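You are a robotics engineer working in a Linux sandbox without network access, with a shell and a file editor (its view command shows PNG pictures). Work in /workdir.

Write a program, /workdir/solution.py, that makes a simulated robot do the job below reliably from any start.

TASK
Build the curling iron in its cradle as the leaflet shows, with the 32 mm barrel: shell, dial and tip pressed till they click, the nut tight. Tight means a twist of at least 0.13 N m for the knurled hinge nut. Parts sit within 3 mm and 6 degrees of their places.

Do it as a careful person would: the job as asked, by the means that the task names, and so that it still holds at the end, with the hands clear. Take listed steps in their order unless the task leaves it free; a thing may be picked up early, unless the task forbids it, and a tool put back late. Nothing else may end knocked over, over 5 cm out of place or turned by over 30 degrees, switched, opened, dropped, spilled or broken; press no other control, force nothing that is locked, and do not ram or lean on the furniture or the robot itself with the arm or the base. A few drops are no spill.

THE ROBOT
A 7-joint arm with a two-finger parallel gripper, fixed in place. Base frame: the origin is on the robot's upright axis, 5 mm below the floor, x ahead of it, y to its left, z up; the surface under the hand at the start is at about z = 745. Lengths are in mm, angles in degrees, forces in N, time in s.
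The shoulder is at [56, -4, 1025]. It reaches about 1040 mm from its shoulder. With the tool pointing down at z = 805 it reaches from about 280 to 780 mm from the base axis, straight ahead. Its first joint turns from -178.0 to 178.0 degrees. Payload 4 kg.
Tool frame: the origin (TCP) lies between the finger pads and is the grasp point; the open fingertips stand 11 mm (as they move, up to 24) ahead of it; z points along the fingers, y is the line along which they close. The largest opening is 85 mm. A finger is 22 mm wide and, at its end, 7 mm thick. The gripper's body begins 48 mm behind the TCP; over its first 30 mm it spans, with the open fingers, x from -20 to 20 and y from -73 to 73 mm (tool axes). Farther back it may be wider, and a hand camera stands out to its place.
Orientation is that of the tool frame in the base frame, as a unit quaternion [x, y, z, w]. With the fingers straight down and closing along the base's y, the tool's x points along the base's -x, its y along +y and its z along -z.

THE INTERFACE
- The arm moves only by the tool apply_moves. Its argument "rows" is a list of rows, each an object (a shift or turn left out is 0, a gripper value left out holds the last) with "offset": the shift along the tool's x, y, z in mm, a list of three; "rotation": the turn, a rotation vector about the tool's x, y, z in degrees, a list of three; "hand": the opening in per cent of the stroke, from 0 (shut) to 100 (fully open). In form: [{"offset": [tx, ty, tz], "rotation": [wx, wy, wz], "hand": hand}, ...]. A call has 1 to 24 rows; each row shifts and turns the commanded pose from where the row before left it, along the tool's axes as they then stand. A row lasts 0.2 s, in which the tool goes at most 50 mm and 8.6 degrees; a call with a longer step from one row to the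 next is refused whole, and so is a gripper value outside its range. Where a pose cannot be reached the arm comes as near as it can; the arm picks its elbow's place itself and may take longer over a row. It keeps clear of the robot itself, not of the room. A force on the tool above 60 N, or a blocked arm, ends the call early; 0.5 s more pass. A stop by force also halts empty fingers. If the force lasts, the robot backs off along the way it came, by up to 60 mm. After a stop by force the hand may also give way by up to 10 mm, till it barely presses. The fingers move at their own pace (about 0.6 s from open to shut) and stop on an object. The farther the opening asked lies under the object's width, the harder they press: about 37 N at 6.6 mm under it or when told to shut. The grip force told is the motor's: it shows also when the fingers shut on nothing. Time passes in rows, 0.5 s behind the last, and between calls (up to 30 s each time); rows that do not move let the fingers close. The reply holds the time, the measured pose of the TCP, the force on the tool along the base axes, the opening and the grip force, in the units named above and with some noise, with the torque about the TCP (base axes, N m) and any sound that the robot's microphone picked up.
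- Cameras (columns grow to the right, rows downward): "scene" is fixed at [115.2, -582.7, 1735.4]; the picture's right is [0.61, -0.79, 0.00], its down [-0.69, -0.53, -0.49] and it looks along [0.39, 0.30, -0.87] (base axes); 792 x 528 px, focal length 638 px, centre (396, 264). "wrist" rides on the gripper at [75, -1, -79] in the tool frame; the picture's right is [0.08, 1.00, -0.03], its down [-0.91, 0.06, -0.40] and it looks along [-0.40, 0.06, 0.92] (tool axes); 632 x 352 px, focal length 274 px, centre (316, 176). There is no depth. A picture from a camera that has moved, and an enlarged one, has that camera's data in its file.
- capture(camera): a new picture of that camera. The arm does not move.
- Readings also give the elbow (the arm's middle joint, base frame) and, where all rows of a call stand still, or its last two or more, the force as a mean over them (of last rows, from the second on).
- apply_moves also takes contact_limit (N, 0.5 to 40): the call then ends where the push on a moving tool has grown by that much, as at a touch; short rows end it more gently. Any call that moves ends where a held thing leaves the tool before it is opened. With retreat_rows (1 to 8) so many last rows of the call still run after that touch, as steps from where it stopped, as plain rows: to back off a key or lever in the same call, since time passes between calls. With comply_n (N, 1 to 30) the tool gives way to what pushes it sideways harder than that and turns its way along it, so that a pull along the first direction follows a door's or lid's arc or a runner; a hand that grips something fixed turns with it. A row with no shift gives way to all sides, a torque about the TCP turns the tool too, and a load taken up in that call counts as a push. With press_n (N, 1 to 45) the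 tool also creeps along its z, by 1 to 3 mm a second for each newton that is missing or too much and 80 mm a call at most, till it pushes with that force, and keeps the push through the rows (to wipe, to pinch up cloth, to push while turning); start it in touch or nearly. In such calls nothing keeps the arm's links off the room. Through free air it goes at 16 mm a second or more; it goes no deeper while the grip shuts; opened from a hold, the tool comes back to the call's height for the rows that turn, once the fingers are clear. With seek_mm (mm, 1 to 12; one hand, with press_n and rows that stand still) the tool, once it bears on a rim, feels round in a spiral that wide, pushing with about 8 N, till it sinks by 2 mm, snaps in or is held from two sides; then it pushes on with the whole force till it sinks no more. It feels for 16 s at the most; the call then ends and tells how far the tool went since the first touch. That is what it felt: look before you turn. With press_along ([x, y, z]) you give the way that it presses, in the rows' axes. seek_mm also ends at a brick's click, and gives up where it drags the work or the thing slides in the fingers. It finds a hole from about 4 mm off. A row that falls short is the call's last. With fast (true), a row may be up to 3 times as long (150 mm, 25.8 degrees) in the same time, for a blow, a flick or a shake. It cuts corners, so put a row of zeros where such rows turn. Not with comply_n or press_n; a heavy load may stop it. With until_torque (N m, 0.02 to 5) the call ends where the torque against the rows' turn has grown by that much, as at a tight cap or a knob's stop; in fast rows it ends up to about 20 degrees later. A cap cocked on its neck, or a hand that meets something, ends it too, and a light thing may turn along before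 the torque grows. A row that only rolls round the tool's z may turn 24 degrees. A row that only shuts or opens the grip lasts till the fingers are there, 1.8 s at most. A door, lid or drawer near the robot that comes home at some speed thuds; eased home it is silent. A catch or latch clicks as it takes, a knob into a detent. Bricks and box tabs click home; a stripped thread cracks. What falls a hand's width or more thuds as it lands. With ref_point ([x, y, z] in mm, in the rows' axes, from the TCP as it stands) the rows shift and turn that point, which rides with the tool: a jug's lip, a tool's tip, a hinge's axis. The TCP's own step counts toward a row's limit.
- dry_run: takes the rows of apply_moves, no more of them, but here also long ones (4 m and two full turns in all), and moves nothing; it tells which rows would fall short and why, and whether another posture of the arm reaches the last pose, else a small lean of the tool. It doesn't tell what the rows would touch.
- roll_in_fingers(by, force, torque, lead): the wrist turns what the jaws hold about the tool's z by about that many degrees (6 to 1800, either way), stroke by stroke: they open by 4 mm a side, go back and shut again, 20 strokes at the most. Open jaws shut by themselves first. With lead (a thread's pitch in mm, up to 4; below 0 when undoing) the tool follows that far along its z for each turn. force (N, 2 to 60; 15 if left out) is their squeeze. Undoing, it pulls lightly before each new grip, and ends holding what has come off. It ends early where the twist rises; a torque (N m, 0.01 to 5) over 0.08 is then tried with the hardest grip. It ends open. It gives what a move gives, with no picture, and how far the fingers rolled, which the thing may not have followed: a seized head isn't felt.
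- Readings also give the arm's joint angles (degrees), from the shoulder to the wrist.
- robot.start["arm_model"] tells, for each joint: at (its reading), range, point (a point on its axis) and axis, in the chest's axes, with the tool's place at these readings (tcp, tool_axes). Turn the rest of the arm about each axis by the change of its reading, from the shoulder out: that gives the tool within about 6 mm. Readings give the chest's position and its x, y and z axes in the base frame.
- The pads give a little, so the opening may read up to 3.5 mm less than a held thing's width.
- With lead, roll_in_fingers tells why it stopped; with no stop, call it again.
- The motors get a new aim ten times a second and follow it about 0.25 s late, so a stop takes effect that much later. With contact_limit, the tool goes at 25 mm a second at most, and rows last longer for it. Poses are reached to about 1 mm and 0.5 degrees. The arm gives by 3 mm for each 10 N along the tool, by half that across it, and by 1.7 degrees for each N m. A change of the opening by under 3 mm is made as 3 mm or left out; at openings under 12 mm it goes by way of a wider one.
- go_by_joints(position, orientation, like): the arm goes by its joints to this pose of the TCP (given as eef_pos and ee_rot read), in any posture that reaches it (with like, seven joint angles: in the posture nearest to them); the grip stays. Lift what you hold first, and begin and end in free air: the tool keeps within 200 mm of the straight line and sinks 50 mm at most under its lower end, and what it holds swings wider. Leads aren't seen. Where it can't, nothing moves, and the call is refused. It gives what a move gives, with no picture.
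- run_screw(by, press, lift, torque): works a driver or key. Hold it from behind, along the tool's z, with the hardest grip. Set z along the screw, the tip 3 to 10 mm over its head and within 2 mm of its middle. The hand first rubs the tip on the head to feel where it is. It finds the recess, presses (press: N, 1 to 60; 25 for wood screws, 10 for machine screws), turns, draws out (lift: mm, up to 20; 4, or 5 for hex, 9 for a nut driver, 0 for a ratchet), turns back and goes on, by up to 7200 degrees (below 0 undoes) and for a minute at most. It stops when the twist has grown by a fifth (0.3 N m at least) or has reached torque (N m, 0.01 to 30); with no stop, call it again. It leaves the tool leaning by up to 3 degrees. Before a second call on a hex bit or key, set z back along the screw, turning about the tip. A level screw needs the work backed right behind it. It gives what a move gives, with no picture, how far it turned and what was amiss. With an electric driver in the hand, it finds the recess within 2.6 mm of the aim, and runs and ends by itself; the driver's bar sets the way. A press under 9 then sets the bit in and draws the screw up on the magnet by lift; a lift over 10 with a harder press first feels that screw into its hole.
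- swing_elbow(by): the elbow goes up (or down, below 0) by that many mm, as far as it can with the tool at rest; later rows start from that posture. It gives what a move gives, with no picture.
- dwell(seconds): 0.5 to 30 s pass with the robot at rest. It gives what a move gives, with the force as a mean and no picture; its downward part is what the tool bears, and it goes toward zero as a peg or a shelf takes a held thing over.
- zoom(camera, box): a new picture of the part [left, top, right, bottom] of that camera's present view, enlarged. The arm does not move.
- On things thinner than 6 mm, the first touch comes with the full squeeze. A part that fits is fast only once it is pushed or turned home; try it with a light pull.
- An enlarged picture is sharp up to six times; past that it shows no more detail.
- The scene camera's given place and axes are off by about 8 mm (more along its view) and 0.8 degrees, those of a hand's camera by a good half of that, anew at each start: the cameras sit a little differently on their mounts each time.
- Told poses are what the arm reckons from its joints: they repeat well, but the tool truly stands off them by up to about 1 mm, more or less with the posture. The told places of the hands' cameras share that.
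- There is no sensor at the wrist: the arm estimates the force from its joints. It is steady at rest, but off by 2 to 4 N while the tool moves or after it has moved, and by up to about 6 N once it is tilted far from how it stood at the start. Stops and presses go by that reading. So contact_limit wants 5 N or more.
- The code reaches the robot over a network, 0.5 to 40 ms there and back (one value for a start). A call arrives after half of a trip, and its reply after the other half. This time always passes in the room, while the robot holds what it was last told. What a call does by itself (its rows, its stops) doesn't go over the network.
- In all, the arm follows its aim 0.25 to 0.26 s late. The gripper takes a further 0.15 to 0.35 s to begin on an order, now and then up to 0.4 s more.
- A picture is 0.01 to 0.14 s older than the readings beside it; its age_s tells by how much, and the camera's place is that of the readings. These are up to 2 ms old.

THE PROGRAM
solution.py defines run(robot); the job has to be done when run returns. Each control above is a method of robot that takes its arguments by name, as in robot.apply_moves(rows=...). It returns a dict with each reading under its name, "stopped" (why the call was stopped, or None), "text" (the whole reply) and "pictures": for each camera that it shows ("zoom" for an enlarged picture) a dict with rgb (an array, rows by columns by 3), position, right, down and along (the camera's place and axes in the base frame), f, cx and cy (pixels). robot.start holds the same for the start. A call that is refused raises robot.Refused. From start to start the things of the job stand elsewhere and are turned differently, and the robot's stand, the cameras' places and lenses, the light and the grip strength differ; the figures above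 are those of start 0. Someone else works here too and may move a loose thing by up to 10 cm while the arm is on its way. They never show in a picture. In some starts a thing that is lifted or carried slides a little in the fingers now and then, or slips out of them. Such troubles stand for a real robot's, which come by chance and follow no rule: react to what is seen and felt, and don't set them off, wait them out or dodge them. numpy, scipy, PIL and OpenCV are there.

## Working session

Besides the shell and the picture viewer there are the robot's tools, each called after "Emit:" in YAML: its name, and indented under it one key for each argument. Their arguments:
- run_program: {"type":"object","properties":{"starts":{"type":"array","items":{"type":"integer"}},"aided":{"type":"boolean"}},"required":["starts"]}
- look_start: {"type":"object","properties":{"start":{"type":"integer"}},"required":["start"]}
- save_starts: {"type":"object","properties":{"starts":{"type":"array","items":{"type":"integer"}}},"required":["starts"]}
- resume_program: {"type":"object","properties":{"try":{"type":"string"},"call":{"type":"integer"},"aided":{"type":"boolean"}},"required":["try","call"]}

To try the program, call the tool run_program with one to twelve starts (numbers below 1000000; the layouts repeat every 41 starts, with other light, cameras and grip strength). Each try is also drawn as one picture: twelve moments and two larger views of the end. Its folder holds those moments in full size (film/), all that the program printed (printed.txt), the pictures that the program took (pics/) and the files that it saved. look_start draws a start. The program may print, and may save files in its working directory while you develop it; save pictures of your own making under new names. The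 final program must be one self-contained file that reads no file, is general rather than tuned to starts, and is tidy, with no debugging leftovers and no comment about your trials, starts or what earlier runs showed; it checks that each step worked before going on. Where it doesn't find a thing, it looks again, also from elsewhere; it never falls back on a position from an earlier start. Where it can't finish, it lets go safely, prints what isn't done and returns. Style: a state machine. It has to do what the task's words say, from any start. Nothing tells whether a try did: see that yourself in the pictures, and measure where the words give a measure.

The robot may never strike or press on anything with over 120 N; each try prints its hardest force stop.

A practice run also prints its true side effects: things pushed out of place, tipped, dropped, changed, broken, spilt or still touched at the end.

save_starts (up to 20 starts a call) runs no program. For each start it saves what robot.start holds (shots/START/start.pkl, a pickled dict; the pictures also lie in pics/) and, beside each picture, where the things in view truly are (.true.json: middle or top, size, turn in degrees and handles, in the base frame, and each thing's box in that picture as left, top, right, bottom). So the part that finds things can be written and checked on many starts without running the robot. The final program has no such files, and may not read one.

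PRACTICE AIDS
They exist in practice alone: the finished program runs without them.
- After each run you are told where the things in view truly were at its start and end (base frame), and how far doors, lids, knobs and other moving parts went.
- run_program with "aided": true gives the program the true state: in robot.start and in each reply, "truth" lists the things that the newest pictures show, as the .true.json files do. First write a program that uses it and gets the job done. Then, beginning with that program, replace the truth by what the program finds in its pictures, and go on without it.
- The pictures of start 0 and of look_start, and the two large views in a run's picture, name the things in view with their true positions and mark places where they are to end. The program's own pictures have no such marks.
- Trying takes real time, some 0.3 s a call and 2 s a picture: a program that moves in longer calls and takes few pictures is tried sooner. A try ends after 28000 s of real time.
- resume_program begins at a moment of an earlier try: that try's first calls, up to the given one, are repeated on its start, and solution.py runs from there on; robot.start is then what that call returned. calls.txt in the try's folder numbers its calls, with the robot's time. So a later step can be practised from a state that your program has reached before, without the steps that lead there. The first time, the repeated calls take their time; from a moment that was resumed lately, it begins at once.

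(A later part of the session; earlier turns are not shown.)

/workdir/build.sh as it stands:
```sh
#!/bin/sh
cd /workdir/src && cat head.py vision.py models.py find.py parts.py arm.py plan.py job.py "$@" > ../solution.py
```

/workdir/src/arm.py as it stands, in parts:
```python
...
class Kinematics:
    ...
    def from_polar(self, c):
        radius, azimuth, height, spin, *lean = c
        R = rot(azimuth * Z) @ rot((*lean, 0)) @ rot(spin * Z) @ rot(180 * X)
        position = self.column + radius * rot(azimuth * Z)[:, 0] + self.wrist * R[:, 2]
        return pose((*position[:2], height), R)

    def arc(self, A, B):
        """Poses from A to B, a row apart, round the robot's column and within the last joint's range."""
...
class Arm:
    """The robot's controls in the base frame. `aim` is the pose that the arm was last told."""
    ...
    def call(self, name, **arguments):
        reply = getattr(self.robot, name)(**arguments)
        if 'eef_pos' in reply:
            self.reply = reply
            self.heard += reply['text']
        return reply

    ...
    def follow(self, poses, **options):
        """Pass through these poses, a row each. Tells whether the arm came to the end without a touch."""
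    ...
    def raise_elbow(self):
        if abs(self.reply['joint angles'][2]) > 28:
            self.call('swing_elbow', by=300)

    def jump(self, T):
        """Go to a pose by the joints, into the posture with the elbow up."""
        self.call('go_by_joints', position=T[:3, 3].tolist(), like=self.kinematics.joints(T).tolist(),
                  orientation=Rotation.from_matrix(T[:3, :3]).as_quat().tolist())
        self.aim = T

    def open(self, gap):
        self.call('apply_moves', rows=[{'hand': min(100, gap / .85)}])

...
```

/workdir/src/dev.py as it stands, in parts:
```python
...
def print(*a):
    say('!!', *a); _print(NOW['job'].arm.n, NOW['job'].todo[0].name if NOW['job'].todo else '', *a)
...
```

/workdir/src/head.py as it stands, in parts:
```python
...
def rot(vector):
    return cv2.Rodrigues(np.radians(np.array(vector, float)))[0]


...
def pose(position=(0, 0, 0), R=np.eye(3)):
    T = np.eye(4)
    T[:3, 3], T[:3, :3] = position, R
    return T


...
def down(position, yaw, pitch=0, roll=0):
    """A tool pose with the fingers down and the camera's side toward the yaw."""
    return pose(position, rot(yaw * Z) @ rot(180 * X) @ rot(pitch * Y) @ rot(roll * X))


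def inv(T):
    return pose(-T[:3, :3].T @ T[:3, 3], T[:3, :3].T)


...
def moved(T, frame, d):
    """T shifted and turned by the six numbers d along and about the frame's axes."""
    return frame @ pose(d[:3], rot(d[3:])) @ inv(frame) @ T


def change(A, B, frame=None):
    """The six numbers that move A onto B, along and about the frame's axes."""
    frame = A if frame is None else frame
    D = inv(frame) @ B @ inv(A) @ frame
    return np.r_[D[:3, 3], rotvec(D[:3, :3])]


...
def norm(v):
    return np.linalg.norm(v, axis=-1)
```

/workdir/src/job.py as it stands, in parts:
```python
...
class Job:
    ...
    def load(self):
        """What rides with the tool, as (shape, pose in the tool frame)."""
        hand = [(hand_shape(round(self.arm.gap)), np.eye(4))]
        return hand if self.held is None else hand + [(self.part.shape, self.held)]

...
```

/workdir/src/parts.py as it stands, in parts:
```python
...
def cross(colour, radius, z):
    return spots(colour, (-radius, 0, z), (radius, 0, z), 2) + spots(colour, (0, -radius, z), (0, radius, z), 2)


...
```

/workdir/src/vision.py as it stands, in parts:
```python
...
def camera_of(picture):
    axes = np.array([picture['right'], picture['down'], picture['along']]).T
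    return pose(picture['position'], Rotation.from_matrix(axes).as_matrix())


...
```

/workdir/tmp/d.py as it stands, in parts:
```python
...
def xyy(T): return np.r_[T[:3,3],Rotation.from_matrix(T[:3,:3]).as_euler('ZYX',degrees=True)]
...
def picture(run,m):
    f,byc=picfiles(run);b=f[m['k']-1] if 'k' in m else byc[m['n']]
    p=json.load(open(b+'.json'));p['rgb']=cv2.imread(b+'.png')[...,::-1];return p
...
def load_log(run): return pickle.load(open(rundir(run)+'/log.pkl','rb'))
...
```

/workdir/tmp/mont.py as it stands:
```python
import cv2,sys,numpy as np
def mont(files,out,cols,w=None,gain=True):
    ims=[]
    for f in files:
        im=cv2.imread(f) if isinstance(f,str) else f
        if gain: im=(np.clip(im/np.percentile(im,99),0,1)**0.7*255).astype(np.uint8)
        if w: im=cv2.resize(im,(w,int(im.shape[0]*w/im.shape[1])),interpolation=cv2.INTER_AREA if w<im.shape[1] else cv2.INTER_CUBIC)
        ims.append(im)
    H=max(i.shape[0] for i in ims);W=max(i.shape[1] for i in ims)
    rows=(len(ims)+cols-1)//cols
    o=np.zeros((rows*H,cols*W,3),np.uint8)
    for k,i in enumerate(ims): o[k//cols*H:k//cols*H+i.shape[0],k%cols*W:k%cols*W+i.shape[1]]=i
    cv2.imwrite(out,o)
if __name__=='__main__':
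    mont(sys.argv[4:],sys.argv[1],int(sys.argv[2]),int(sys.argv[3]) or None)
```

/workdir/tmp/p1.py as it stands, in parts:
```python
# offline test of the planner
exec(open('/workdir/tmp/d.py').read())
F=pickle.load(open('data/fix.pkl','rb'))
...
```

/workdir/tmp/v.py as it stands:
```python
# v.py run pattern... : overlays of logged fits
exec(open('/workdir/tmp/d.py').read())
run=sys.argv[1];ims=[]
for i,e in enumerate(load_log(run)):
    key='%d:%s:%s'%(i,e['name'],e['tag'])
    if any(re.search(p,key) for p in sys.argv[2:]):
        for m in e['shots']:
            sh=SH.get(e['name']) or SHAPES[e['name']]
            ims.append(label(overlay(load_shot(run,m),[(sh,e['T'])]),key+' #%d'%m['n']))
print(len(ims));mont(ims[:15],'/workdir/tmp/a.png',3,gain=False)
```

```bash
cd /workdir && python3 - <<'E'
s=open('src/head.py').read()
s=s.replace('''    return frame @ pose(d[:3], rot(d[3:])) @ inv(frame) @ T
''','''    T = frame @ pose(d[:3], rot(d[3:])) @ inv(frame) @ T
    U, _, V = np.linalg.svd(T[:3, :3])
    return pose(T[:3, 3], U @ V)
''')
open('src/head.py','w').write(s)
E
cat runs/021_start14/log.txt | cut -c1-170; tail -32 runs/021_start2/log.txt | head -5; grep -v '^ *File\|^    [a-z~]' runs/021_start2/log.txt | cut -c1-170 | head -50
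```

```text
0 t0 cpu0 FIND_CRADLE lower shell 
   #0 find_cradle cradle 12 0.48 [-0.27 -0.89  1.45  0.   -0.    0.1 ]
28 t34 cpu3 CALIBRATE_CAMERA lower shell 
   calib [515.36 -76.54 737.75 -96.66] [ 0.1   6.46  1.28 -0.06  0.05 -0.41] 0.91
49 t72 cpu5 TAKE_STOCK lower shell 
   #1 locate 32 mm barrel 1 0.91 [ 0.45  0.06 -0.08  0.   -0.    0.23]
   #2 locate 38 mm barrel 1 0.82 [-0.06  0.64 -0.14  0.   -0.    0.41]
   #3 locate 25 mm barrel 1 0.86 [ 0.33 -0.71 -0.09  0.   -0.    1.24]
   #4 locate board 1 0.95 [ 0.19 -0.12  0.02 -0.    0.    0.22]
   #5 locate clamp 2 0.74 [-0.03  0.3  -0.06  0.    0.    0.54]
   #6 locate lower shell 1 0.86 [  -0.98    0.06   -0.19   -0.     -0.   -179.74]
   #7 locate upper shell 2 0.97 [-0.26 -0.15  0.02 -0.   -0.    0.11]
   #8 locate button 1 0.95 [ 0.26  0.46 -0.   -0.    0.    0.  ]
   #9 locate nut 1 0.95 [-0.31 -0.31 -0.   -0.   -0.    0.  ]
   #10 locate tip 1 0.84 [-0.55 -0.36 -0.02  0.   -0.    1.81]
   #11 locate dial 1 0.76 [ 0.08 -0.45 -0.01  0.   -0.   -0.  ]
   #12 locate swivel 1 0.82 [ 0.07 -0.28  0.   -0.    0.    3.03]
81 t135 cpu22 APPROACH lower shell 
   #13 sight lower shell 3 0.97 [ 0.07 -0.14  0.06 -0.   -0.   -0.13]
   #14 sight lower shell 3 0.97 [-0.05  0.4   0.17  0.   -0.    0.09]
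91 t143 cpu22 TAKE lower shell polar [613. -39. 763. -46.  -0.  -0.] final True opening 50 width 36
      94 apply   F [-0.52, 0.49, 3.39] gap 35.8  
   #15 sight_held lower shell 3 0.98 [-0.19  0.02 -0.    0.    0.    0.02]
98 t148 cpu22 CARRY lower shell 
   #16 sight_cradle cradle 1 0.90 [ 0.1  -0.04  0.04  0.    0.    0.  ]
   #17 sight_held lower shell 3 0.98 [ 0.41  0.08 -0.02  0.    0.23 -0.15]
   #18 sight_held lower shell 3 0.98 [ 0.33  0.02 -0.03  0.    0.26 -0.11]
106 t150 cpu23 INSERT lower shell 
      111 apply 6 err [0.27 0.36 0.02] F [-0.6, 1.3, 2.2] gap 35.8 stopped in row 11 
111 t156 cpu23 RELEASE lower shell 
114 t159 cpu23 CHECK lower shell 
   #19 sight_cradle cradle 1 0.93 [-0.11  0.18 -0.06  0.   -0.    0.03]
   #20 check lower shell 3 0.97 [ 0.35  0.32  0.5   0.11 -0.21  0.06]
   #21 check lower shell 3 0.96 [0.12 0.28 0.   0.   0.   0.06]
118 t159 cpu23 APPROACH 32 mm barrel 
   #22 sight 32 mm barrel 2 0.98 [-1.26 -0.51 -0.05 -0.   -0.    0.23]
   #23 sight 32 mm barrel 2 0.97 [ 0.33  0.16 -0.01 -0.   -0.   -0.06]
128 t172 cpu23 TAKE 32 mm barrel polar [471.  25. 775.  58.  -0.   0.] final True opening 36 width 21.8
      131 apply   F [0.28, -0.64, 2.85] gap 22.1  
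   #24 sight_held 32 mm barrel 3 0.99 [-0.27  0.06 -0.    0.    0.    0.04]
135 t177 cpu23 CARRY 32 mm barrel 
   #25 sight_cradle cradle 1 0.96 [-0.26  0.06 -0.03 -0.    0.   -0.06]
   #26 carry lower shell 2 0.95 [-0.32  0.14 -0.   -0.    0.    0.01]
   #27 sight_held 32 mm barrel 3 1.00 [ 0.32 -0.12 -0.3  -0.    0.1   0.01]
   #28 sight_held 32 mm barrel 3 0.99 [ 0.17 -0.03 -0.    0.    0.03 -0.04]
145 t179 cpu24 INSERT 32 mm barrel 
      150 apply 6 err [ 0.43 -0.11  0.5 ] F [0.1, -0.2, -0.5] gap 22.1  
      151 apply 6 err [-0.17  0.72 -0.  ] F [-1.7, 0.9, 2.4] gap 22.1 stopped in row 2 
151 t189 cpu24 RELEASE 32 mm barrel 
154 t192 cpu24 CHECK 32 mm barrel 
   #29 sight_cradle cradle 1 0.92 [ 0.35 -0.17 -0.01 -0.    0.   -0.03]
   #30 check 32 mm barrel 2 0.95 [-0.22  0.65  0.17 -0.28 -0.01 -0.31]
   #31 check 32 mm barrel 2 0.95 [-0.16  0.77  0.   -0.   -0.   -0.27]
157 t192 cpu24 APPROACH board 
   #32 sight board 2 0.98 [-0.83  0.27  0.26 -0.    0.    0.07]
   #33 sight board 2 0.98 [ 0.07 -0.25  0.01  0.   -0.    0.02]
167 t206 cpu24 TAKE board polar [450. -60. 773. -90.  -0.   0.] final True opening 31 width 17.4
      173 apply   F [-1.06, -0.21, 3.12] gap 17.9  
   #34 sight_held board 2 0.98 [-0.66  0.03  0.    0.    0.   -0.3 ]
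176 t213 cpu24 CARRY board 
   #35 sight_cradle cradle 1 0.95 [ 0.35 -0.18  0.12  0.    0.    0.01]
   #36 carry lower shell 3 0.98 [ 0.01 -0.14 -0.   -0.   -0.   -0.05]
   #37 sight_held board 2 0.95 [ 0.51  0.19 -0.09 -0.    0.54 -0.09]
   #38 sight_held board 2 0.96 [ 0.47  0.2   0.01 -0.    0.37 -0.09]
185 t216 cpu25 INSERT board 
      190 apply 6 err [ 0.19  0.41 -0.06] F [-0.3, 1.1, 3.3] gap 17.9 stopped in row 9 
190 t222 cpu25 RELEASE board 
193 t225 cpu25 CHECK board 
   #39 sight_cradle cradle 1 0.93 [-0.24  0.3   0.04 -0.   -0.    0.01]
   #40 check board 2 0.98 [-0.33  0.61  0.09 -0.15  0.42  0.01]
   #41 check board 2 0.97 [-0.29  0.6   0.   -0.    0.    0.  ]
196 t225 cpu25 APPROACH swivel 
   #42 sight swivel 1 0.92 [ 1.28  0.23 -0.06 -0.    0.   -0.32]
   #43 sight swivel 1 0.95 [ 0.08 -0.11 -0.06  0.    0.    0.04]
203 t236 cpu25 TAKE swivel polar [558. -48. 772.  87.  -0.   0.] final True opening 37 width 23.1
      207 apply   F [0.78, 0.73, 1.92] gap 23.7  
   #44 sight_held swivel 2 0.95 [-0.29 -0.42 -0.   -0.   -0.    0.02]
210 t241 cpu25 CARRY swivel 
   #45 sight_cradle cradle 1 0.83 [-0.08 -0.31  0.08  0.   -0.    0.03]
   #46 carry lower shell 2 0.95 [-0.14  0.08 -0.    0.   -0.    0.01]
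   #47 sight_held swivel 2 0.95 [ 0.04  0.13 -0.31  0.   -0.46  0.13]
   #48 sight_held swivel 2 0.96 [-0.07  0.15 -0.    0.   -0.28  0.13]
218 t246 cpu25 INSERT swivel 
      221 apply 6 err [0.18 0.11 6.34] F [0.4, -0.5, 3.4] gap 23.7 stopped in row 6 
      225 apply 6 err [ 0.33 -0.28 -0.36] F [-1.9, 0.7, 2.0] gap 23.7 stopped in row 7 
225 t253 cpu25 RELEASE swivel 
228 t257 cpu25 CHECK swivel 
   #49 sight_cradle cradle 1 0.88 [-0.12 -0.29 -0.28 -0.    0.    0.05]
   #50 check swivel 1 0.90 [ 0.61 -0.32  1.08 -0.34  0.05  0.21]
   #51 check swivel 1 0.92 [ 0.3  -0.21  0.   -0.   -0.    0.04]
230 t257 cpu25 APPROACH button 
   #52 sight button 1 0.97 [-0.13 -0.24 -0.01  0.   -0.   -0.  ]
   #53 sight button 1 0.99 [-0.12  0.08 -0.    0.   -0.   -0.  ]
236 t267 cpu26 TAKE button polar [536.  52. 770. -52.   0.   0.] final True opening 26 width 11.8
      241 apply   F [1.52, -0.36, 1.69] gap 11.5  
   #54 sight_held button 1 0.94 [-0.41 -0.07 -0.   -0.    0.    0.  ]
243 t272 cpu26 CARRY button 
   #55 sight_cradle cradle 1 0.95 [ 0.1   0.15  0.09  0.   -0.   -0.03]
   #56 carry board 2 0.99 [ 0.36  0.    0.   -0.    0.   -0.04]
   #57 sight_held button 1 0.98 [ 0.16 -0.24 -0.05 -0.    0.    0.  ]
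   #58 sight_held button 1 0.95 [ 0.19 -0.23  0.   -0.    0.    0.  ]
250 t279 cpu26 INSERT button 
      255 apply 6 err [0.56 0.29 6.84] F [1.0, 0.5, 2.3] gap 11.5 stopped in row 6 
      258 apply 6 err [0.58 0.19 6.94] F [-0.7, -1.1, 1.9] gap 11.5 stopped in row 3 
      261 apply 6 err [-0.38 -0.22  6.64] F [-1.0, 0.2, 2.5] gap 11.5 stopped in row 4 
      267 apply 6 err [0.55 0.39 6.74] F [0.8, 0.7, 3.4] gap 11.5 stopped in row 5 
!! state()
  File "solution.py", line 1459, in state
    return inner(self)
  File "solution.py", line 1332, in insert
    arm.settle(offset @ self.short_of_goal(clear))
    ~~~~~~~~~~^^^^^^^^^^^^^^^^^^^^^^^^^^^^^^^^^^^^
  File "solution.py", line 869, in settle
    self.line(T)
    ~~~~~~~~~^^^
  File "solution.py", line 862, in line
    d = change(self.aim, T)
  File "solution.py", line 64, in change
    return np.r_[D[:3, 3], rotvec(D[:3, :3])]
                           ~~~~~~^^^^^^^^^^^
  File "solution.py", line 25, in rotvec
    return Rotation.from_matrix(R).as_rotvec(degrees=True)
           ~~~~~~~~~~~~~~~~~~~~^^^
  File "scipy/spatial/transform/_rotation.pyx", line 1143, in scipy.spatial.transform._rotation.Rotation.from_matrix
ValueError: Non-positive determinant (left-handed or null coordinate frame) in rotation matrix 0: [[0.01 0.08 0.  ]
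 [0.08 0.43 0.  ]
 [0.   0.   0.  ]].

79 t143 cpu23 APPROACH lower shell 
   #13 sight lower shell 3 0.98 [ 0.48  1.6   0.07 -0.   -0.    0.1 ]
   #14 sight lower shell 3 0.99 [-0.2   0.06  0.07 -0.   -0.    0.02]
89 t152 cpu23 TAKE lower shell polar [396. -40. 763.  13.   0.  -0.] final True opening 50 width 36
      95 apply   F [-0.99, 0.52, 0.95] gap 36.0  
0 t0 cpu0 FIND_CRADLE lower shell 
   #0 find_cradle cradle 12 0.52 [ 0.24 -0.22 -1.13  0.   -0.    0.43]
27 t34 cpu3 CALIBRATE_CAMERA lower shell 
   calib [529.19 -12.14 737.8  -92.38] [ 3.37  0.08  0.87  0.33 -0.05  0.36] 0.96
48 t73 cpu5 TAKE_STOCK lower shell 
   #1 locate 32 mm barrel 1 0.96 [ 0.36 -0.47 -0.08  0.   -0.    2.28]
   #2 locate 38 mm barrel 1 0.95 [ 0.19 -0.19 -0.11  0.   -0.    1.66]
   #3 locate 25 mm barrel 1 0.75 [ 0.23  0.35 -0.04  0.   -0.    3.53]
   #4 locate board 1 0.95 [ 0.22  0.66  0.06  0.    0.   -0.09]
   #5 locate clamp 2 0.84 [-0.27 -1.89 -0.04 -0.    0.    0.09]
   #6 locate lower shell 1 0.96 [ 0.67  0.24 -0.03  0.   -0.    0.01]
   #7 locate upper shell 2 0.86 [-0.14  0.18 -0.08 -0.   -0.    0.43]
   #8 locate button 1 0.95 [ 0.79  0.22 -0.    0.    0.   -0.  ]
   #9 locate nut 1 0.98 [ 0.76 -0.18 -0.01  0.    0.    0.  ]
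   #10 locate tip 1 0.85 [-0.73  0.51 -0.   -0.    0.    0.44]
   #11 locate dial 1 0.97 [ 0.07 -0.01 -0.01  0.   -0.    0.  ]
   #12 locate swivel 1 0.90 [ 0.3   0.98  0.02 -0.   -0.   -0.37]
79 t143 cpu23 APPROACH lower shell 
   #13 sight lower shell 3 0.98 [ 0.48  1.6   0.07 -0.   -0.    0.1 ]
   #14 sight lower shell 3 0.99 [-0.2   0.06  0.07 -0.   -0.    0.02]
89 t152 cpu23 TAKE lower shell polar [396. -40. 763.  13.   0.  -0.] final True opening 50 width 36
      95 apply   F [-0.99, 0.52, 0.95] gap 36.0  
   #15 sight_held lower shell 3 1.00 [ 0.27 -0.09 -0.    0.    0.   -0.18]
99 t159 cpu23 CARRY lower shell 
   #16 sight_cradle cradle 1 0.98 [-0.2  -0.21  0.48  0.    0.    0.06]
   #17 sight_held lower shell 3 0.97 [ 0.04  0.27  1.17 -0.    0.43 -0.08]
   #18 sight_held lower shell 3 0.97 [-0.03  0.56  0.08  0.   -0.57 -0.23]
107 t162 cpu24 INSERT lower shell 
      112 apply 6 err [-0.92  0.92 13.58] F [-0.3, 2.0, 1.3] gap 36.0 stopped in row 5 
      115 apply 6 err [ 0.18  0.77 13.48] F [-1.1, 0.9, -0.2] gap 36.0 stopped in row 5 
      120 apply 6 err [-0.28 -0.15  2.18] F [0.8, 1.6, 1.9] gap 36.0 stopped in row 11 
      123 apply 6 err [ 0.22 -0.13  2.58] F [-1.5, 2.9, 1.2] gap 36.0 stopped in row 5 
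!! 64, in line
           ~~~~~~~~~~~^^^^^^^^^^^^^^^^^^^^^^^^^^^^^^^^^^^^^^^^^^^^^^^^^^^^^^^^^^^^^^^^^^^^^^^^^^^
             ~~~~~~^^^^^^
                           ~~~~~~^^^^^^^^^^^
           ~~~~~~~~~~~~~~~~~~~~^^^
ValueError: Non-positive determinant (left-handed or null coordinate frame) in rotation matrix 0: [[   0.87    2.5    63.64]
 [   2.5     7.2   183.45]
 [  63.64  183.45 4671.39]].
```

```bash
cd /workdir && cat > tmp/x6.py <<'E'

import pickle
def run(robot):
    arm = Arm(robot); k = arm.kinematics; out = []
    arm.jump(k.from_polar((470, -20, 1050, -30, 0, 0)))
    T = down((500, -150, 900), 84)
    arm.follow(k.arc(arm.aim, T)); arm.raise_elbow()
    R = T[:3, :3]; cmd = np.zeros(3); P0 = arm.pose
    def go(tag, *ds, **o):
        nonlocal cmd
        r = arm.call('apply_moves', rows=[{'offset': (R.T @ np.array(d, float)).tolist()} for d in ds], **o)
        cmd = cmd + np.sum(ds, 0)
        out.append((tag, cmd.copy(), change(P0, arm.pose, pose(P0[:3, 3])), r['ft_force'], r['joint angles'], r['clock']))
    rad = (T[:3, 3] - k.column) * (1, 1, 0); rad /= norm(rad); tan = np.cross(Z, rad)
    for name, d in (('tan', tan), ('rad', rad), ('z', Z)):
        for s in (1, -1, 1):
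            for i in range(9): go(name, s * .25 * d)
    rng = np.random.default_rng(0)
    for i in range(8):
        go('jump', rng.normal(size=3) * (1, 1, 0) + (0, 0, 3))
        amps = np.array([0, 1.2, -1, .8, -.6, .4, -.2, 0])
        go('dither', *[x for a in np.diff(amps) for x in (a * (tan + rad), 0 * tan)])
        go('down', (0, 0, -1.5), contact_limit=6)
        go('down', (0, 0, -1.5), contact_limit=6)
    pickle.dump((out, rad, tan), open('servo.pkl', 'wb'))
E
./build.sh ../tmp/x6.py
```

```text
(no output)
```

Emit:
run_program:
  starts: [14]
  aided: true

```text
start 14: the program ran to its end; ended at 111 s after 115 calls; force stops 0; side effects: none; picture: runs/022_start14/film.png
truly, at the start (base frame, mm): lower handle shell middle [537.0, -378.0, 763.0], turned -85.0 degrees; medium barrel middle [494.0, 256.0, 755.0], turned 84.0 degrees; control board middle [286.0, -389.0, 756.0], turned -150.0 degrees; cord swivel middle [443.0, -406.0, 747.0], turned 39.0 degrees; power button middle [388.0, 424.0, 748.0], turned -167.0 degrees; iron clamp middle [385.0, -132.0, 752.0], turned 91.0 degrees; upper handle shell middle [301.0, -514.0, 747.0], turned -167.0 degrees; heat dial middle [355.0, -403.0, 745.0], turned 147.0 degrees; knurled hinge nut middle [413.0, 93.0, 745.0], turned 130.0 degrees; cool tip middle [398.0, 364.0, 754.0], turned 175.0 degrees; leaflet middle [785.0, -172.0, 871.0], turned -102.0 degrees
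truly, at the end (base frame, mm): lower handle shell middle [537.0, -378.0, 763.0], turned -85.0 degrees; medium barrel middle [494.0, 256.0, 755.0], turned 84.0 degrees; control board middle [286.0, -389.0, 756.0], turned -150.0 degrees; cord swivel middle [443.0, -406.0, 747.0], turned 39.0 degrees; power button middle [388.0, 424.0, 748.0], turned -167.0 degrees; iron clamp middle [385.0, -132.0, 752.0], turned 91.0 degrees; upper handle shell middle [301.0, -514.0, 747.0], turned -167.0 degrees; heat dial middle [355.0, -403.0, 745.0], turned 147.0 degrees; knurled hinge nut middle [413.0, 93.0, 745.0], turned 130.0 degrees; cool tip middle [398.0, 364.0, 754.0], turned 175.0 degrees; leaflet middle [785.0, -172.0, 871.0], turned -102.0 degrees; thin barrel middle [440.0, 269.0, 753.0], turned 83.0 degrees
```

```bash
cd /workdir && cat > tmp/y6.py <<'E'
import pickle,numpy as np,sys,glob
np.set_printoptions(precision=2,suppress=True,linewidth=170)
out,rad,tan=pickle.load(open(glob.glob('runs/%s_*/servo.pkl'%sys.argv[1])[0],'rb'))
B=np.array([rad,tan,[0,0,1]])
print(out[0][4])
for tag,c,p,F,q,t in out: print(tag,B@c,B@p[:3],'e',B@(p[:3]-c))
E
python3 tmp/y6.py 022
```

```text
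[-37.3, 32.8, -28.0, 94.7, 17.5, 56.8, 87.5]
tan [-0.    0.25  0.  ] [ 0.19 -0.25  0.2 ] e [ 0.19 -0.5   0.2 ]
tan [-0.   0.5  0. ] [ 0.19 -0.25  0.3 ] e [ 0.19 -0.75  0.3 ]
tan [0.   0.75 0.  ] [ 0.19 -0.25  0.2 ] e [ 0.19 -1.    0.2 ]
tan [-0.  1.  0.] [ 0.19 -0.25  0.2 ] e [ 0.19 -1.25  0.2 ]
tan [-0.    1.25  0.  ] [0.15 0.48 0.2 ] e [ 0.15 -0.77  0.2 ]
tan [-0.   1.5  0. ] [0.12 0.25 0.2 ] e [ 0.12 -1.25  0.2 ]
tan [-0.    1.75  0.  ] [0.12 0.25 0.2 ] e [ 0.12 -1.5   0.2 ]
tan [-0.  2.  0.] [0.85 0.92 0.5 ] e [ 0.85 -1.08  0.5 ]
tan [-0.    2.25  0.  ] [0.02 1.8  0.1 ] e [ 0.02 -0.45  0.1 ]
tan [-0.  2.  0.] [0.18 1.65 0.2 ] e [ 0.18 -0.35  0.2 ]
tan [0.   1.75 0.  ] [0.15 1.74 0.2 ] e [ 0.15 -0.01  0.2 ]
tan [0.  1.5 0. ] [0.06 0.13 0.2 ] e [ 0.06 -1.37  0.2 ]
tan [0.   1.25 0.  ] [0.03 0.22 0.3 ] e [ 0.03 -1.03  0.3 ]
tan [0. 1. 0.] [0.03 0.22 0.3 ] e [ 0.03 -0.78  0.3 ]
tan [0.   0.75 0.  ] [0.03 0.22 0.3 ] e [ 0.03 -0.53  0.3 ]
tan [0.  0.5 0. ] [0.03 0.22 0.3 ] e [ 0.03 -0.28  0.3 ]
tan [0.   0.25 0.  ] [0.03 0.22 0.3 ] e [ 0.03 -0.03  0.3 ]
tan [ 0. -0.  0.] [-0.06 -0.44  0.3 ] e [-0.06 -0.44  0.3 ]
tan [0.   0.25 0.  ] [ 0.   -0.32  0.3 ] e [ 0.   -0.57  0.3 ]
tan [0.  0.5 0. ] [ 0.   -0.32  0.3 ] e [ 0.   -0.82  0.3 ]
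tan [0.   0.75 0.  ] [ 0.   -0.32  0.3 ] e [ 0.   -1.07  0.3 ]
tan [0. 1. 0.] [ 0.   -0.32  0.3 ] e [ 0.   -1.32  0.3 ]
tan [0.   1.25 0.  ] [0.06 0.44 0.3 ] e [ 0.06 -0.81  0.3 ]
tan [0.  1.5 0. ] [0.03 0.22 0.3 ] e [ 0.03 -1.28  0.3 ]
tan [0.   1.75 0.  ] [0.03 0.22 0.3 ] e [ 0.03 -1.53  0.3 ]
tan [-0.  2.  0.] [0.94 0.96 0.3 ] e [ 0.94 -1.04  0.3 ]
tan [-0.    2.25  0.  ] [-0.01  1.9   0.1 ] e [-0.01 -0.35  0.1 ]
rad [0.25 2.25 0.  ] [0.82 0.7  0.3 ] e [ 0.57 -1.55  0.3 ]
rad [0.5  2.25 0.  ] [0.79 0.8  0.1 ] e [ 0.29 -1.45  0.1 ]
rad [0.75 2.25 0.  ] [0.79 0.8  0.2 ] e [ 0.04 -1.45  0.2 ]
rad [1.   2.25 0.  ] [0.79 0.8  0.2 ] e [-0.21 -1.45  0.2 ]
rad [1.25 2.25 0.  ] [1.63 1.72 0.2 ] e [ 0.38 -0.53  0.2 ]
rad [1.5  2.25 0.  ] [1.82 1.47 0.2 ] e [ 0.32 -0.78  0.2 ]
rad [1.75 2.25 0.  ] [2.11 0.93 0.2 ] e [ 0.36 -1.32  0.2 ]
rad [2.   2.25 0.  ] [2.11 0.93 0.2 ] e [ 0.11 -1.32  0.2 ]
rad [2.25 2.25 0.  ] [2.11 0.93 0.3 ] e [-0.14 -1.32  0.3 ]
rad [2.   2.25 0.  ] [2.11 0.93 0.3 ] e [ 0.11 -1.32  0.3 ]
rad [1.75 2.25 0.  ] [2.11 0.93 0.3 ] e [ 0.36 -1.32  0.3 ]
rad [1.5  2.25 0.  ] [2.11 0.93 0.3 ] e [ 0.61 -1.32  0.3 ]
rad [1.25 2.25 0.  ] [2.11 0.93 0.3 ] e [ 0.86 -1.32  0.3 ]
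rad [1.   2.25 0.  ] [ 1.38  1.53 -0.  ] e [ 0.38 -0.72 -0.  ]
rad [0.75 2.25 0.  ] [0.34 1.17 0.2 ] e [-0.41 -1.08  0.2 ]
rad [0.5  2.25 0.  ] [0.47 1.11 0.4 ] e [-0.03 -1.14  0.4 ]
rad [0.25 2.25 0.  ] [0.47 1.11 0.3 ] e [ 0.22 -1.14  0.3 ]
rad [-0.    2.25  0.  ] [0.47 1.11 0.3 ] e [ 0.47 -1.14  0.3 ]
rad [0.25 2.25 0.  ] [0.47 1.11 0.3 ] e [ 0.22 -1.14  0.3 ]
rad [0.5  2.25 0.  ] [0.47 1.11 0.3 ] e [-0.03 -1.14  0.3 ]
rad [0.75 2.25 0.  ] [0.47 1.11 0.3 ] e [-0.28 -1.14  0.3 ]
rad [1.   2.25 0.  ] [0.47 1.11 0.3 ] e [-0.53 -1.14  0.3 ]
rad [1.25 2.25 0.  ] [1.48 1.56 0.4 ] e [ 0.23 -0.69  0.4 ]
rad [1.5  2.25 0.  ] [2.33 1.22 0.5 ] e [ 0.83 -1.03  0.5 ]
rad [1.75 2.25 0.  ] [2.17 1.06 0.2 ] e [ 0.42 -1.19  0.2 ]
rad [2.   2.25 0.  ] [2.17 1.06 0.3 ] e [ 0.17 -1.19  0.3 ]
rad [2.25 2.25 0.  ] [2.17 1.06 0.3 ] e [-0.08 -1.19  0.3 ]
z [2.25 2.25 0.25] [2.17 1.06 0.3 ] e [-0.08 -1.19  0.05]
z [2.25 2.25 0.5 ] [2.17 1.06 0.3 ] e [-0.08 -1.19 -0.2 ]
z [2.25 2.25 0.75] [2.17 1.06 0.3 ] e [-0.08 -1.19 -0.45]
z [2.25 2.25 1.  ] [2.36 1.12 1.3 ] e [ 0.11 -1.13  0.3 ]
z [2.25 2.25 1.25] [2.27 1.09 1.2 ] e [ 0.02 -1.16 -0.05]
z [2.25 2.25 1.5 ] [2.27 1.09 1.2 ] e [ 0.02 -1.16 -0.3 ]
z [2.25 2.25 1.75] [2.27 1.09 1.2 ] e [ 0.02 -1.16 -0.55]
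z [2.25 2.25 2.  ] [2.27 1.09 1.2 ] e [ 0.02 -1.16 -0.8 ]
z [2.25 2.25 2.25] [2.33 0.9  2.4 ] e [ 0.08 -1.35  0.15]
z [2.25 2.25 2.  ] [2.24 0.87 2.3 ] e [-0.01 -1.38  0.3 ]
z [2.25 2.25 1.75] [2.18 0.74 1.2 ] e [-0.07 -1.51 -0.55]
z [2.25 2.25 1.5 ] [2.18 0.74 1.2 ] e [-0.07 -1.51 -0.3 ]
z [2.25 2.25 1.25] [2.18 0.74 1.2 ] e [-0.07 -1.51 -0.05]
z [2.25 2.25 1.  ] [2.18 0.74 1.2 ] e [-0.07 -1.51  0.2 ]
z [2.25 2.25 0.75] [2.18 0.74 1.2 ] e [-0.07 -1.51  0.45]
z [2.25 2.25 0.5 ] [2.18 0.74 0.1 ] e [-0.07 -1.51 -0.4 ]
z [2.25 2.25 0.25] [2.18 0.74 0.1 ] e [-0.07 -1.51 -0.15]
z [2.25 2.25 0.  ] [2.18 0.74 0.2 ] e [-0.07 -1.51  0.2 ]
z [2.25 2.25 0.25] [2.18 0.74 0.1 ] e [-0.07 -1.51 -0.15]
z [2.25 2.25 0.5 ] [2.18 0.74 0.1 ] e [-0.07 -1.51 -0.4 ]
z [2.25 2.25 0.75] [2.18 0.74 0.1 ] e [-0.07 -1.51 -0.65]
z [2.25 2.25 1.  ] [1.99 0.99 1.2 ] e [-0.26 -1.26  0.2 ]
z [2.25 2.25 1.25] [1.89 0.96 1.1 ] e [-0.36 -1.29 -0.15]
z [2.25 2.25 1.5 ] [1.89 0.96 1.  ] e [-0.36 -1.29 -0.5 ]
z [2.25 2.25 1.75] [1.89 0.96 1.  ] e [-0.36 -1.29 -0.75]
z [2.25 2.25 2.  ] [1.89 0.96 1.1 ] e [-0.36 -1.29 -0.9 ]
z [2.25 2.25 2.25] [2.11 0.93 2.4 ] e [-0.14 -1.32  0.15]
jump [2.41 2.17 5.25] [2.27 1.09 4.6 ] e [-0.14 -1.08 -0.65]
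dither [2.41 2.17 5.25] [2.4  1.03 4.9 ] e [-0.02 -1.14 -0.35]
down [2.41 2.17 3.75] [2.46 0.84 3.5 ] e [ 0.05 -1.33 -0.25]
down [2.41 2.17 2.25] [2.81 0.75 2.5 ] e [ 0.4  -1.42  0.25]
jump [2.68 1.69 5.25] [2.69 0.18 4.7 ] e [ 0.   -1.52 -0.55]
dither [2.68 1.69 5.25] [2.5  0.11 4.9 ] e [-0.19 -1.58 -0.35]
down [2.68 1.69 3.75] [2.81 0.11 3.5 ] e [ 0.13 -1.58 -0.25]
down [2.68 1.69 2.25] [2.75 0.3  2.6 ] e [ 0.07 -1.39  0.35]
jump [3.61 3.01 5.25] [3.15 1.92 5.1 ] e [-0.46 -1.09 -0.15]
dither [3.61 3.01 5.25] [4.07 1.7  5.3 ] e [ 0.46 -1.31  0.05]
down [3.61 3.01 3.75] [4.42 1.61 3.4 ] e [ 0.8  -1.4  -0.35]
down [3.61 3.01 2.25] [4.19 1.64 2.1 ] e [ 0.58 -1.37 -0.15]
jump [2.62 2.01 5.25] [2.56 0.55 4.4 ] e [-0.06 -1.46 -0.85]
dither [2.62 2.01 5.25] [2.3 1.  5.2] e [-0.31 -1.02 -0.05]
down [2.62 2.01 3.75] [2.59 0.78 3.4 ] e [-0.03 -1.23 -0.35]
down [2.62 2.01 2.25] [2.75 0.62 2.1 ] e [ 0.13 -1.39 -0.15]
jump [0.49 1.05 5.25] [ 0.51 -0.57  5.4 ] e [ 0.02 -1.62  0.15]
dither [0.49 1.05 5.25] [ 0.79 -0.47  5.1 ] e [ 0.31 -1.52 -0.15]
down [0.49 1.05 3.75] [ 0.76 -0.69  4.  ] e [ 0.28 -1.74  0.25]
down [0.49 1.05 2.25] [ 0.73 -0.6   1.7 ] e [ 0.25 -1.65 -0.55]
jump [-0.03  0.3   5.25] [-0.25 -1.14  5.  ] e [-0.21 -1.44 -0.25]
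dither [-0.03  0.3   5.25] [-0.37 -1.39  5.2 ] e [-0.34 -1.7  -0.05]
down [-0.03  0.3   3.75] [-0.12 -1.52  3.7 ] e [-0.08 -1.82 -0.05]
down [-0.03  0.3   2.25] [ 0.2  -1.52  2.5 ] e [ 0.23 -1.82  0.25]
jump [0.02 1.42 5.25] [0.12 0.25 4.6 ] e [ 0.1  -1.17 -0.65]
dither [0.02 1.42 5.25] [-0.28 -0.41  5.2 ] e [-0.3  -1.84 -0.05]
down [0.02 1.42 3.75] [-0.09 -0.35  3.7 ] e [-0.11 -1.77 -0.05]
down [0.02 1.42 2.25] [-0.06 -0.44  1.8 ] e [-0.08 -1.87 -0.45]
jump [1.53 1.23 5.25] [ 1.52 -0.43  4.6 ] e [-0.01 -1.67 -0.65]
dither [1.53 1.23 5.25] [ 1.93 -0.08  5.1 ] e [ 0.4  -1.32 -0.15]
down [1.53 1.23 3.75] [ 2.09 -0.24  3.3 ] e [ 0.56 -1.47 -0.45]
down [1.53 1.23 2.25] [ 1.83 -0.11  2.1 ] e [ 0.31 -1.35 -0.15]
```

```bash
cd /workdir && cat > tmp/y7.py <<'E'
exec(open('/workdir/tmp/d.py').read())
for run,idx in (('021_2',range(13,19)),('021_14',range(52,59))):
    L=load_log(run);M0=None;T0=None
    for i in idx:
        for m in L[i]['shots']:
            p=picture(run,m);M=inv(m['T'])@camera_of(p)
            if M0 is None: M0=M
            print(i,L[i]['tag'],m['n'],xyy(m['T']),change(M0,M),p.get('age_s'))
E
python3 tmp/y7.py; sed -n 97,112p runs/021_start2/calls.txt
```

```text
13 sight 83 [ 362.6  -257.    852.7   -27.07    0.17 -179.8 ] [ 0. -0.  0. -0. -0.  0.] 0.125
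13 sight 84 [ 362.6  -257.    852.7   -27.07    0.17 -179.8 ] [ 0. -0.  0. -0. -0.  0.] 0.112
13 sight 85 [ 362.6  -257.    852.7   -27.07    0.17 -179.8 ] [0. 0. 0. 0. 0. 0.] 0.122
14 sight 87 [ 362.8  -256.5   797.4   -27.07    0.17 -179.8 ] [ 0.1   0.16  0.06 -0.03 -0.03  0.  ] 0.138
14 sight 88 [ 362.8  -256.5   797.4   -27.07    0.17 -179.8 ] [ 0.04  0.12 -0.06 -0.03 -0.02  0.  ] 0.125
14 sight 89 [ 362.8  -256.5   797.4   -27.07    0.17 -179.8 ] [ 0.04  0.12 -0.06 -0.03 -0.02  0.  ] 0.112
15 sight_held 96 [ 362.8  -255.2   763.5   -27.07    0.17 -179.8 ] [-0.22 -0.28  0.11 -0.   -0.   -0.09] 0.118
15 sight_held 97 [ 362.8  -255.2   763.5   -27.07    0.17 -179.8 ] [-0.22 -0.28  0.11 -0.01 -0.   -0.09] 0.138
15 sight_held 98 [ 362.8  -255.2   763.5   -27.07    0.17 -179.8 ] [-0.17 -0.2   0.15 -0.06  0.   -0.08] 0.125
16 sight_cradle 101 [ 525.7   -87.    815.8   -92.27   -0.08 -179.92] [-0.08 -0.11  0.02  0.05  0.09  0.02] 0.134
17 sight_held 102 [ 525.7   -87.    815.8   -92.27   -0.08 -179.92] [-0.08 -0.11  0.02  0.05  0.1   0.01] 0.117
17 sight_held 103 [ 525.7   -87.    815.8   -92.27   -0.08 -179.92] [-0.08 -0.11  0.02  0.05  0.1   0.01] 0.137
17 sight_held 104 [ 525.7   -87.    815.8   -92.27   -0.08 -179.92] [-0.08 -0.11  0.02  0.05  0.1   0.  ] 0.124
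18 sight_held 105 [ 525.7   -87.    815.8   -92.27   -0.08 -179.92] [ 0.02 -0.25  0.07  0.05  0.12 -0.01] 0.138
18 sight_held 106 [ 525.7   -87.    815.8   -92.27   -0.08 -179.92] [ 0.02 -0.25  0.07  0.05  0.12 -0.01] 0.124
18 sight_held 107 [ 525.7   -87.    815.8   -92.27   -0.08 -179.92] [ 0.02 -0.25  0.07  0.05  0.12 -0.01] 0.134
52 sight 234 [ 389.8   423.8   860.1     0.11   -0.11 -179.89] [-0.  0.  0.  0.  0.  0.] 0.034
53 sight 236 [389.   423.3  804.4   -0.46   0.   180.  ] [-0.12  0.1  -0.01  0.    0.08 -0.07] 0.025
54 sight_held 242 [389.   423.6  769.5    0.11   0.   180.  ] [-0.18  0.34 -0.1   0.03  0.03 -0.  ] 0.043
55 sight_cradle 246 [ 501.7  -190.2   838.3    83.51    0.16  179.99] [-0.34  0.38 -0.08  0.14  0.05  0.06] 0.029
56 carry 247 [ 501.7  -190.2   838.3    83.51    0.16  179.99] [-0.34  0.38 -0.08  0.15  0.05  0.07] 0.046
56 carry 248 [ 501.7  -190.2   838.3    83.51    0.16  179.99] [-0.34  0.38 -0.08  0.15  0.05  0.07] 0.023
57 sight_held 249 [ 501.7  -190.2   838.3    83.51    0.16  179.99] [-0.34  0.47 -0.03  0.15  0.04  0.06] 0.049
58 sight_held 250 [ 501.7  -190.2   838.3    83.51    0.16  179.99] [-0.33  0.42  0.06  0.15  0.04  0.06] 0.023
97 158.1 s zoom
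98 158.1 s zoom
99 159.1 s apply_moves
100 162.0 s apply_moves
101 162.0 s capture
102 162.0 s zoom
103 162.1 s zoom
104 162.1 s zoom
105 162.2 s zoom
106 162.2 s zoom
107 162.2 s zoom
108 163.0 s apply_moves
109 163.7 s apply_moves
110 164.4 s apply_moves
111 165.1 s apply_moves
112 166.7 s apply_moves
```

```bash
cd /workdir && cat runs/021_start2/pics/102_zoom.json; echo; python3 - <<'E'
import pickle
s=pickle.load(open('/workdir/shots/2/start.pkl','rb'))
print({k:v for k,v in s['pictures']['wrist'].items() if k!='rgb'}); print(s['eef_pos'],s['ee_rot'])
E
python3 tmp/v.py 021_2 '^1[5-8]:'
```

```text
{'position': array([ 317.4, -224.3, 1179.8]), 'right': array([ 0.021 ,  0.9988, -0.0462]), 'down': array([ 0.9299, -0.0025,  0.3678]), 'along': array([ 0.3672, -0.0507, -0.9288]), 'f': 311.8, 'cx': 316.0, 'cy': 176.0, 'age_s': 0.123}
[400.0, -227.0, 1098.5] [-0.002, 1.0, -0.001, 0.0]
10cat: runs/021_start2/pics/102_zoom.json: No such file or directory
```

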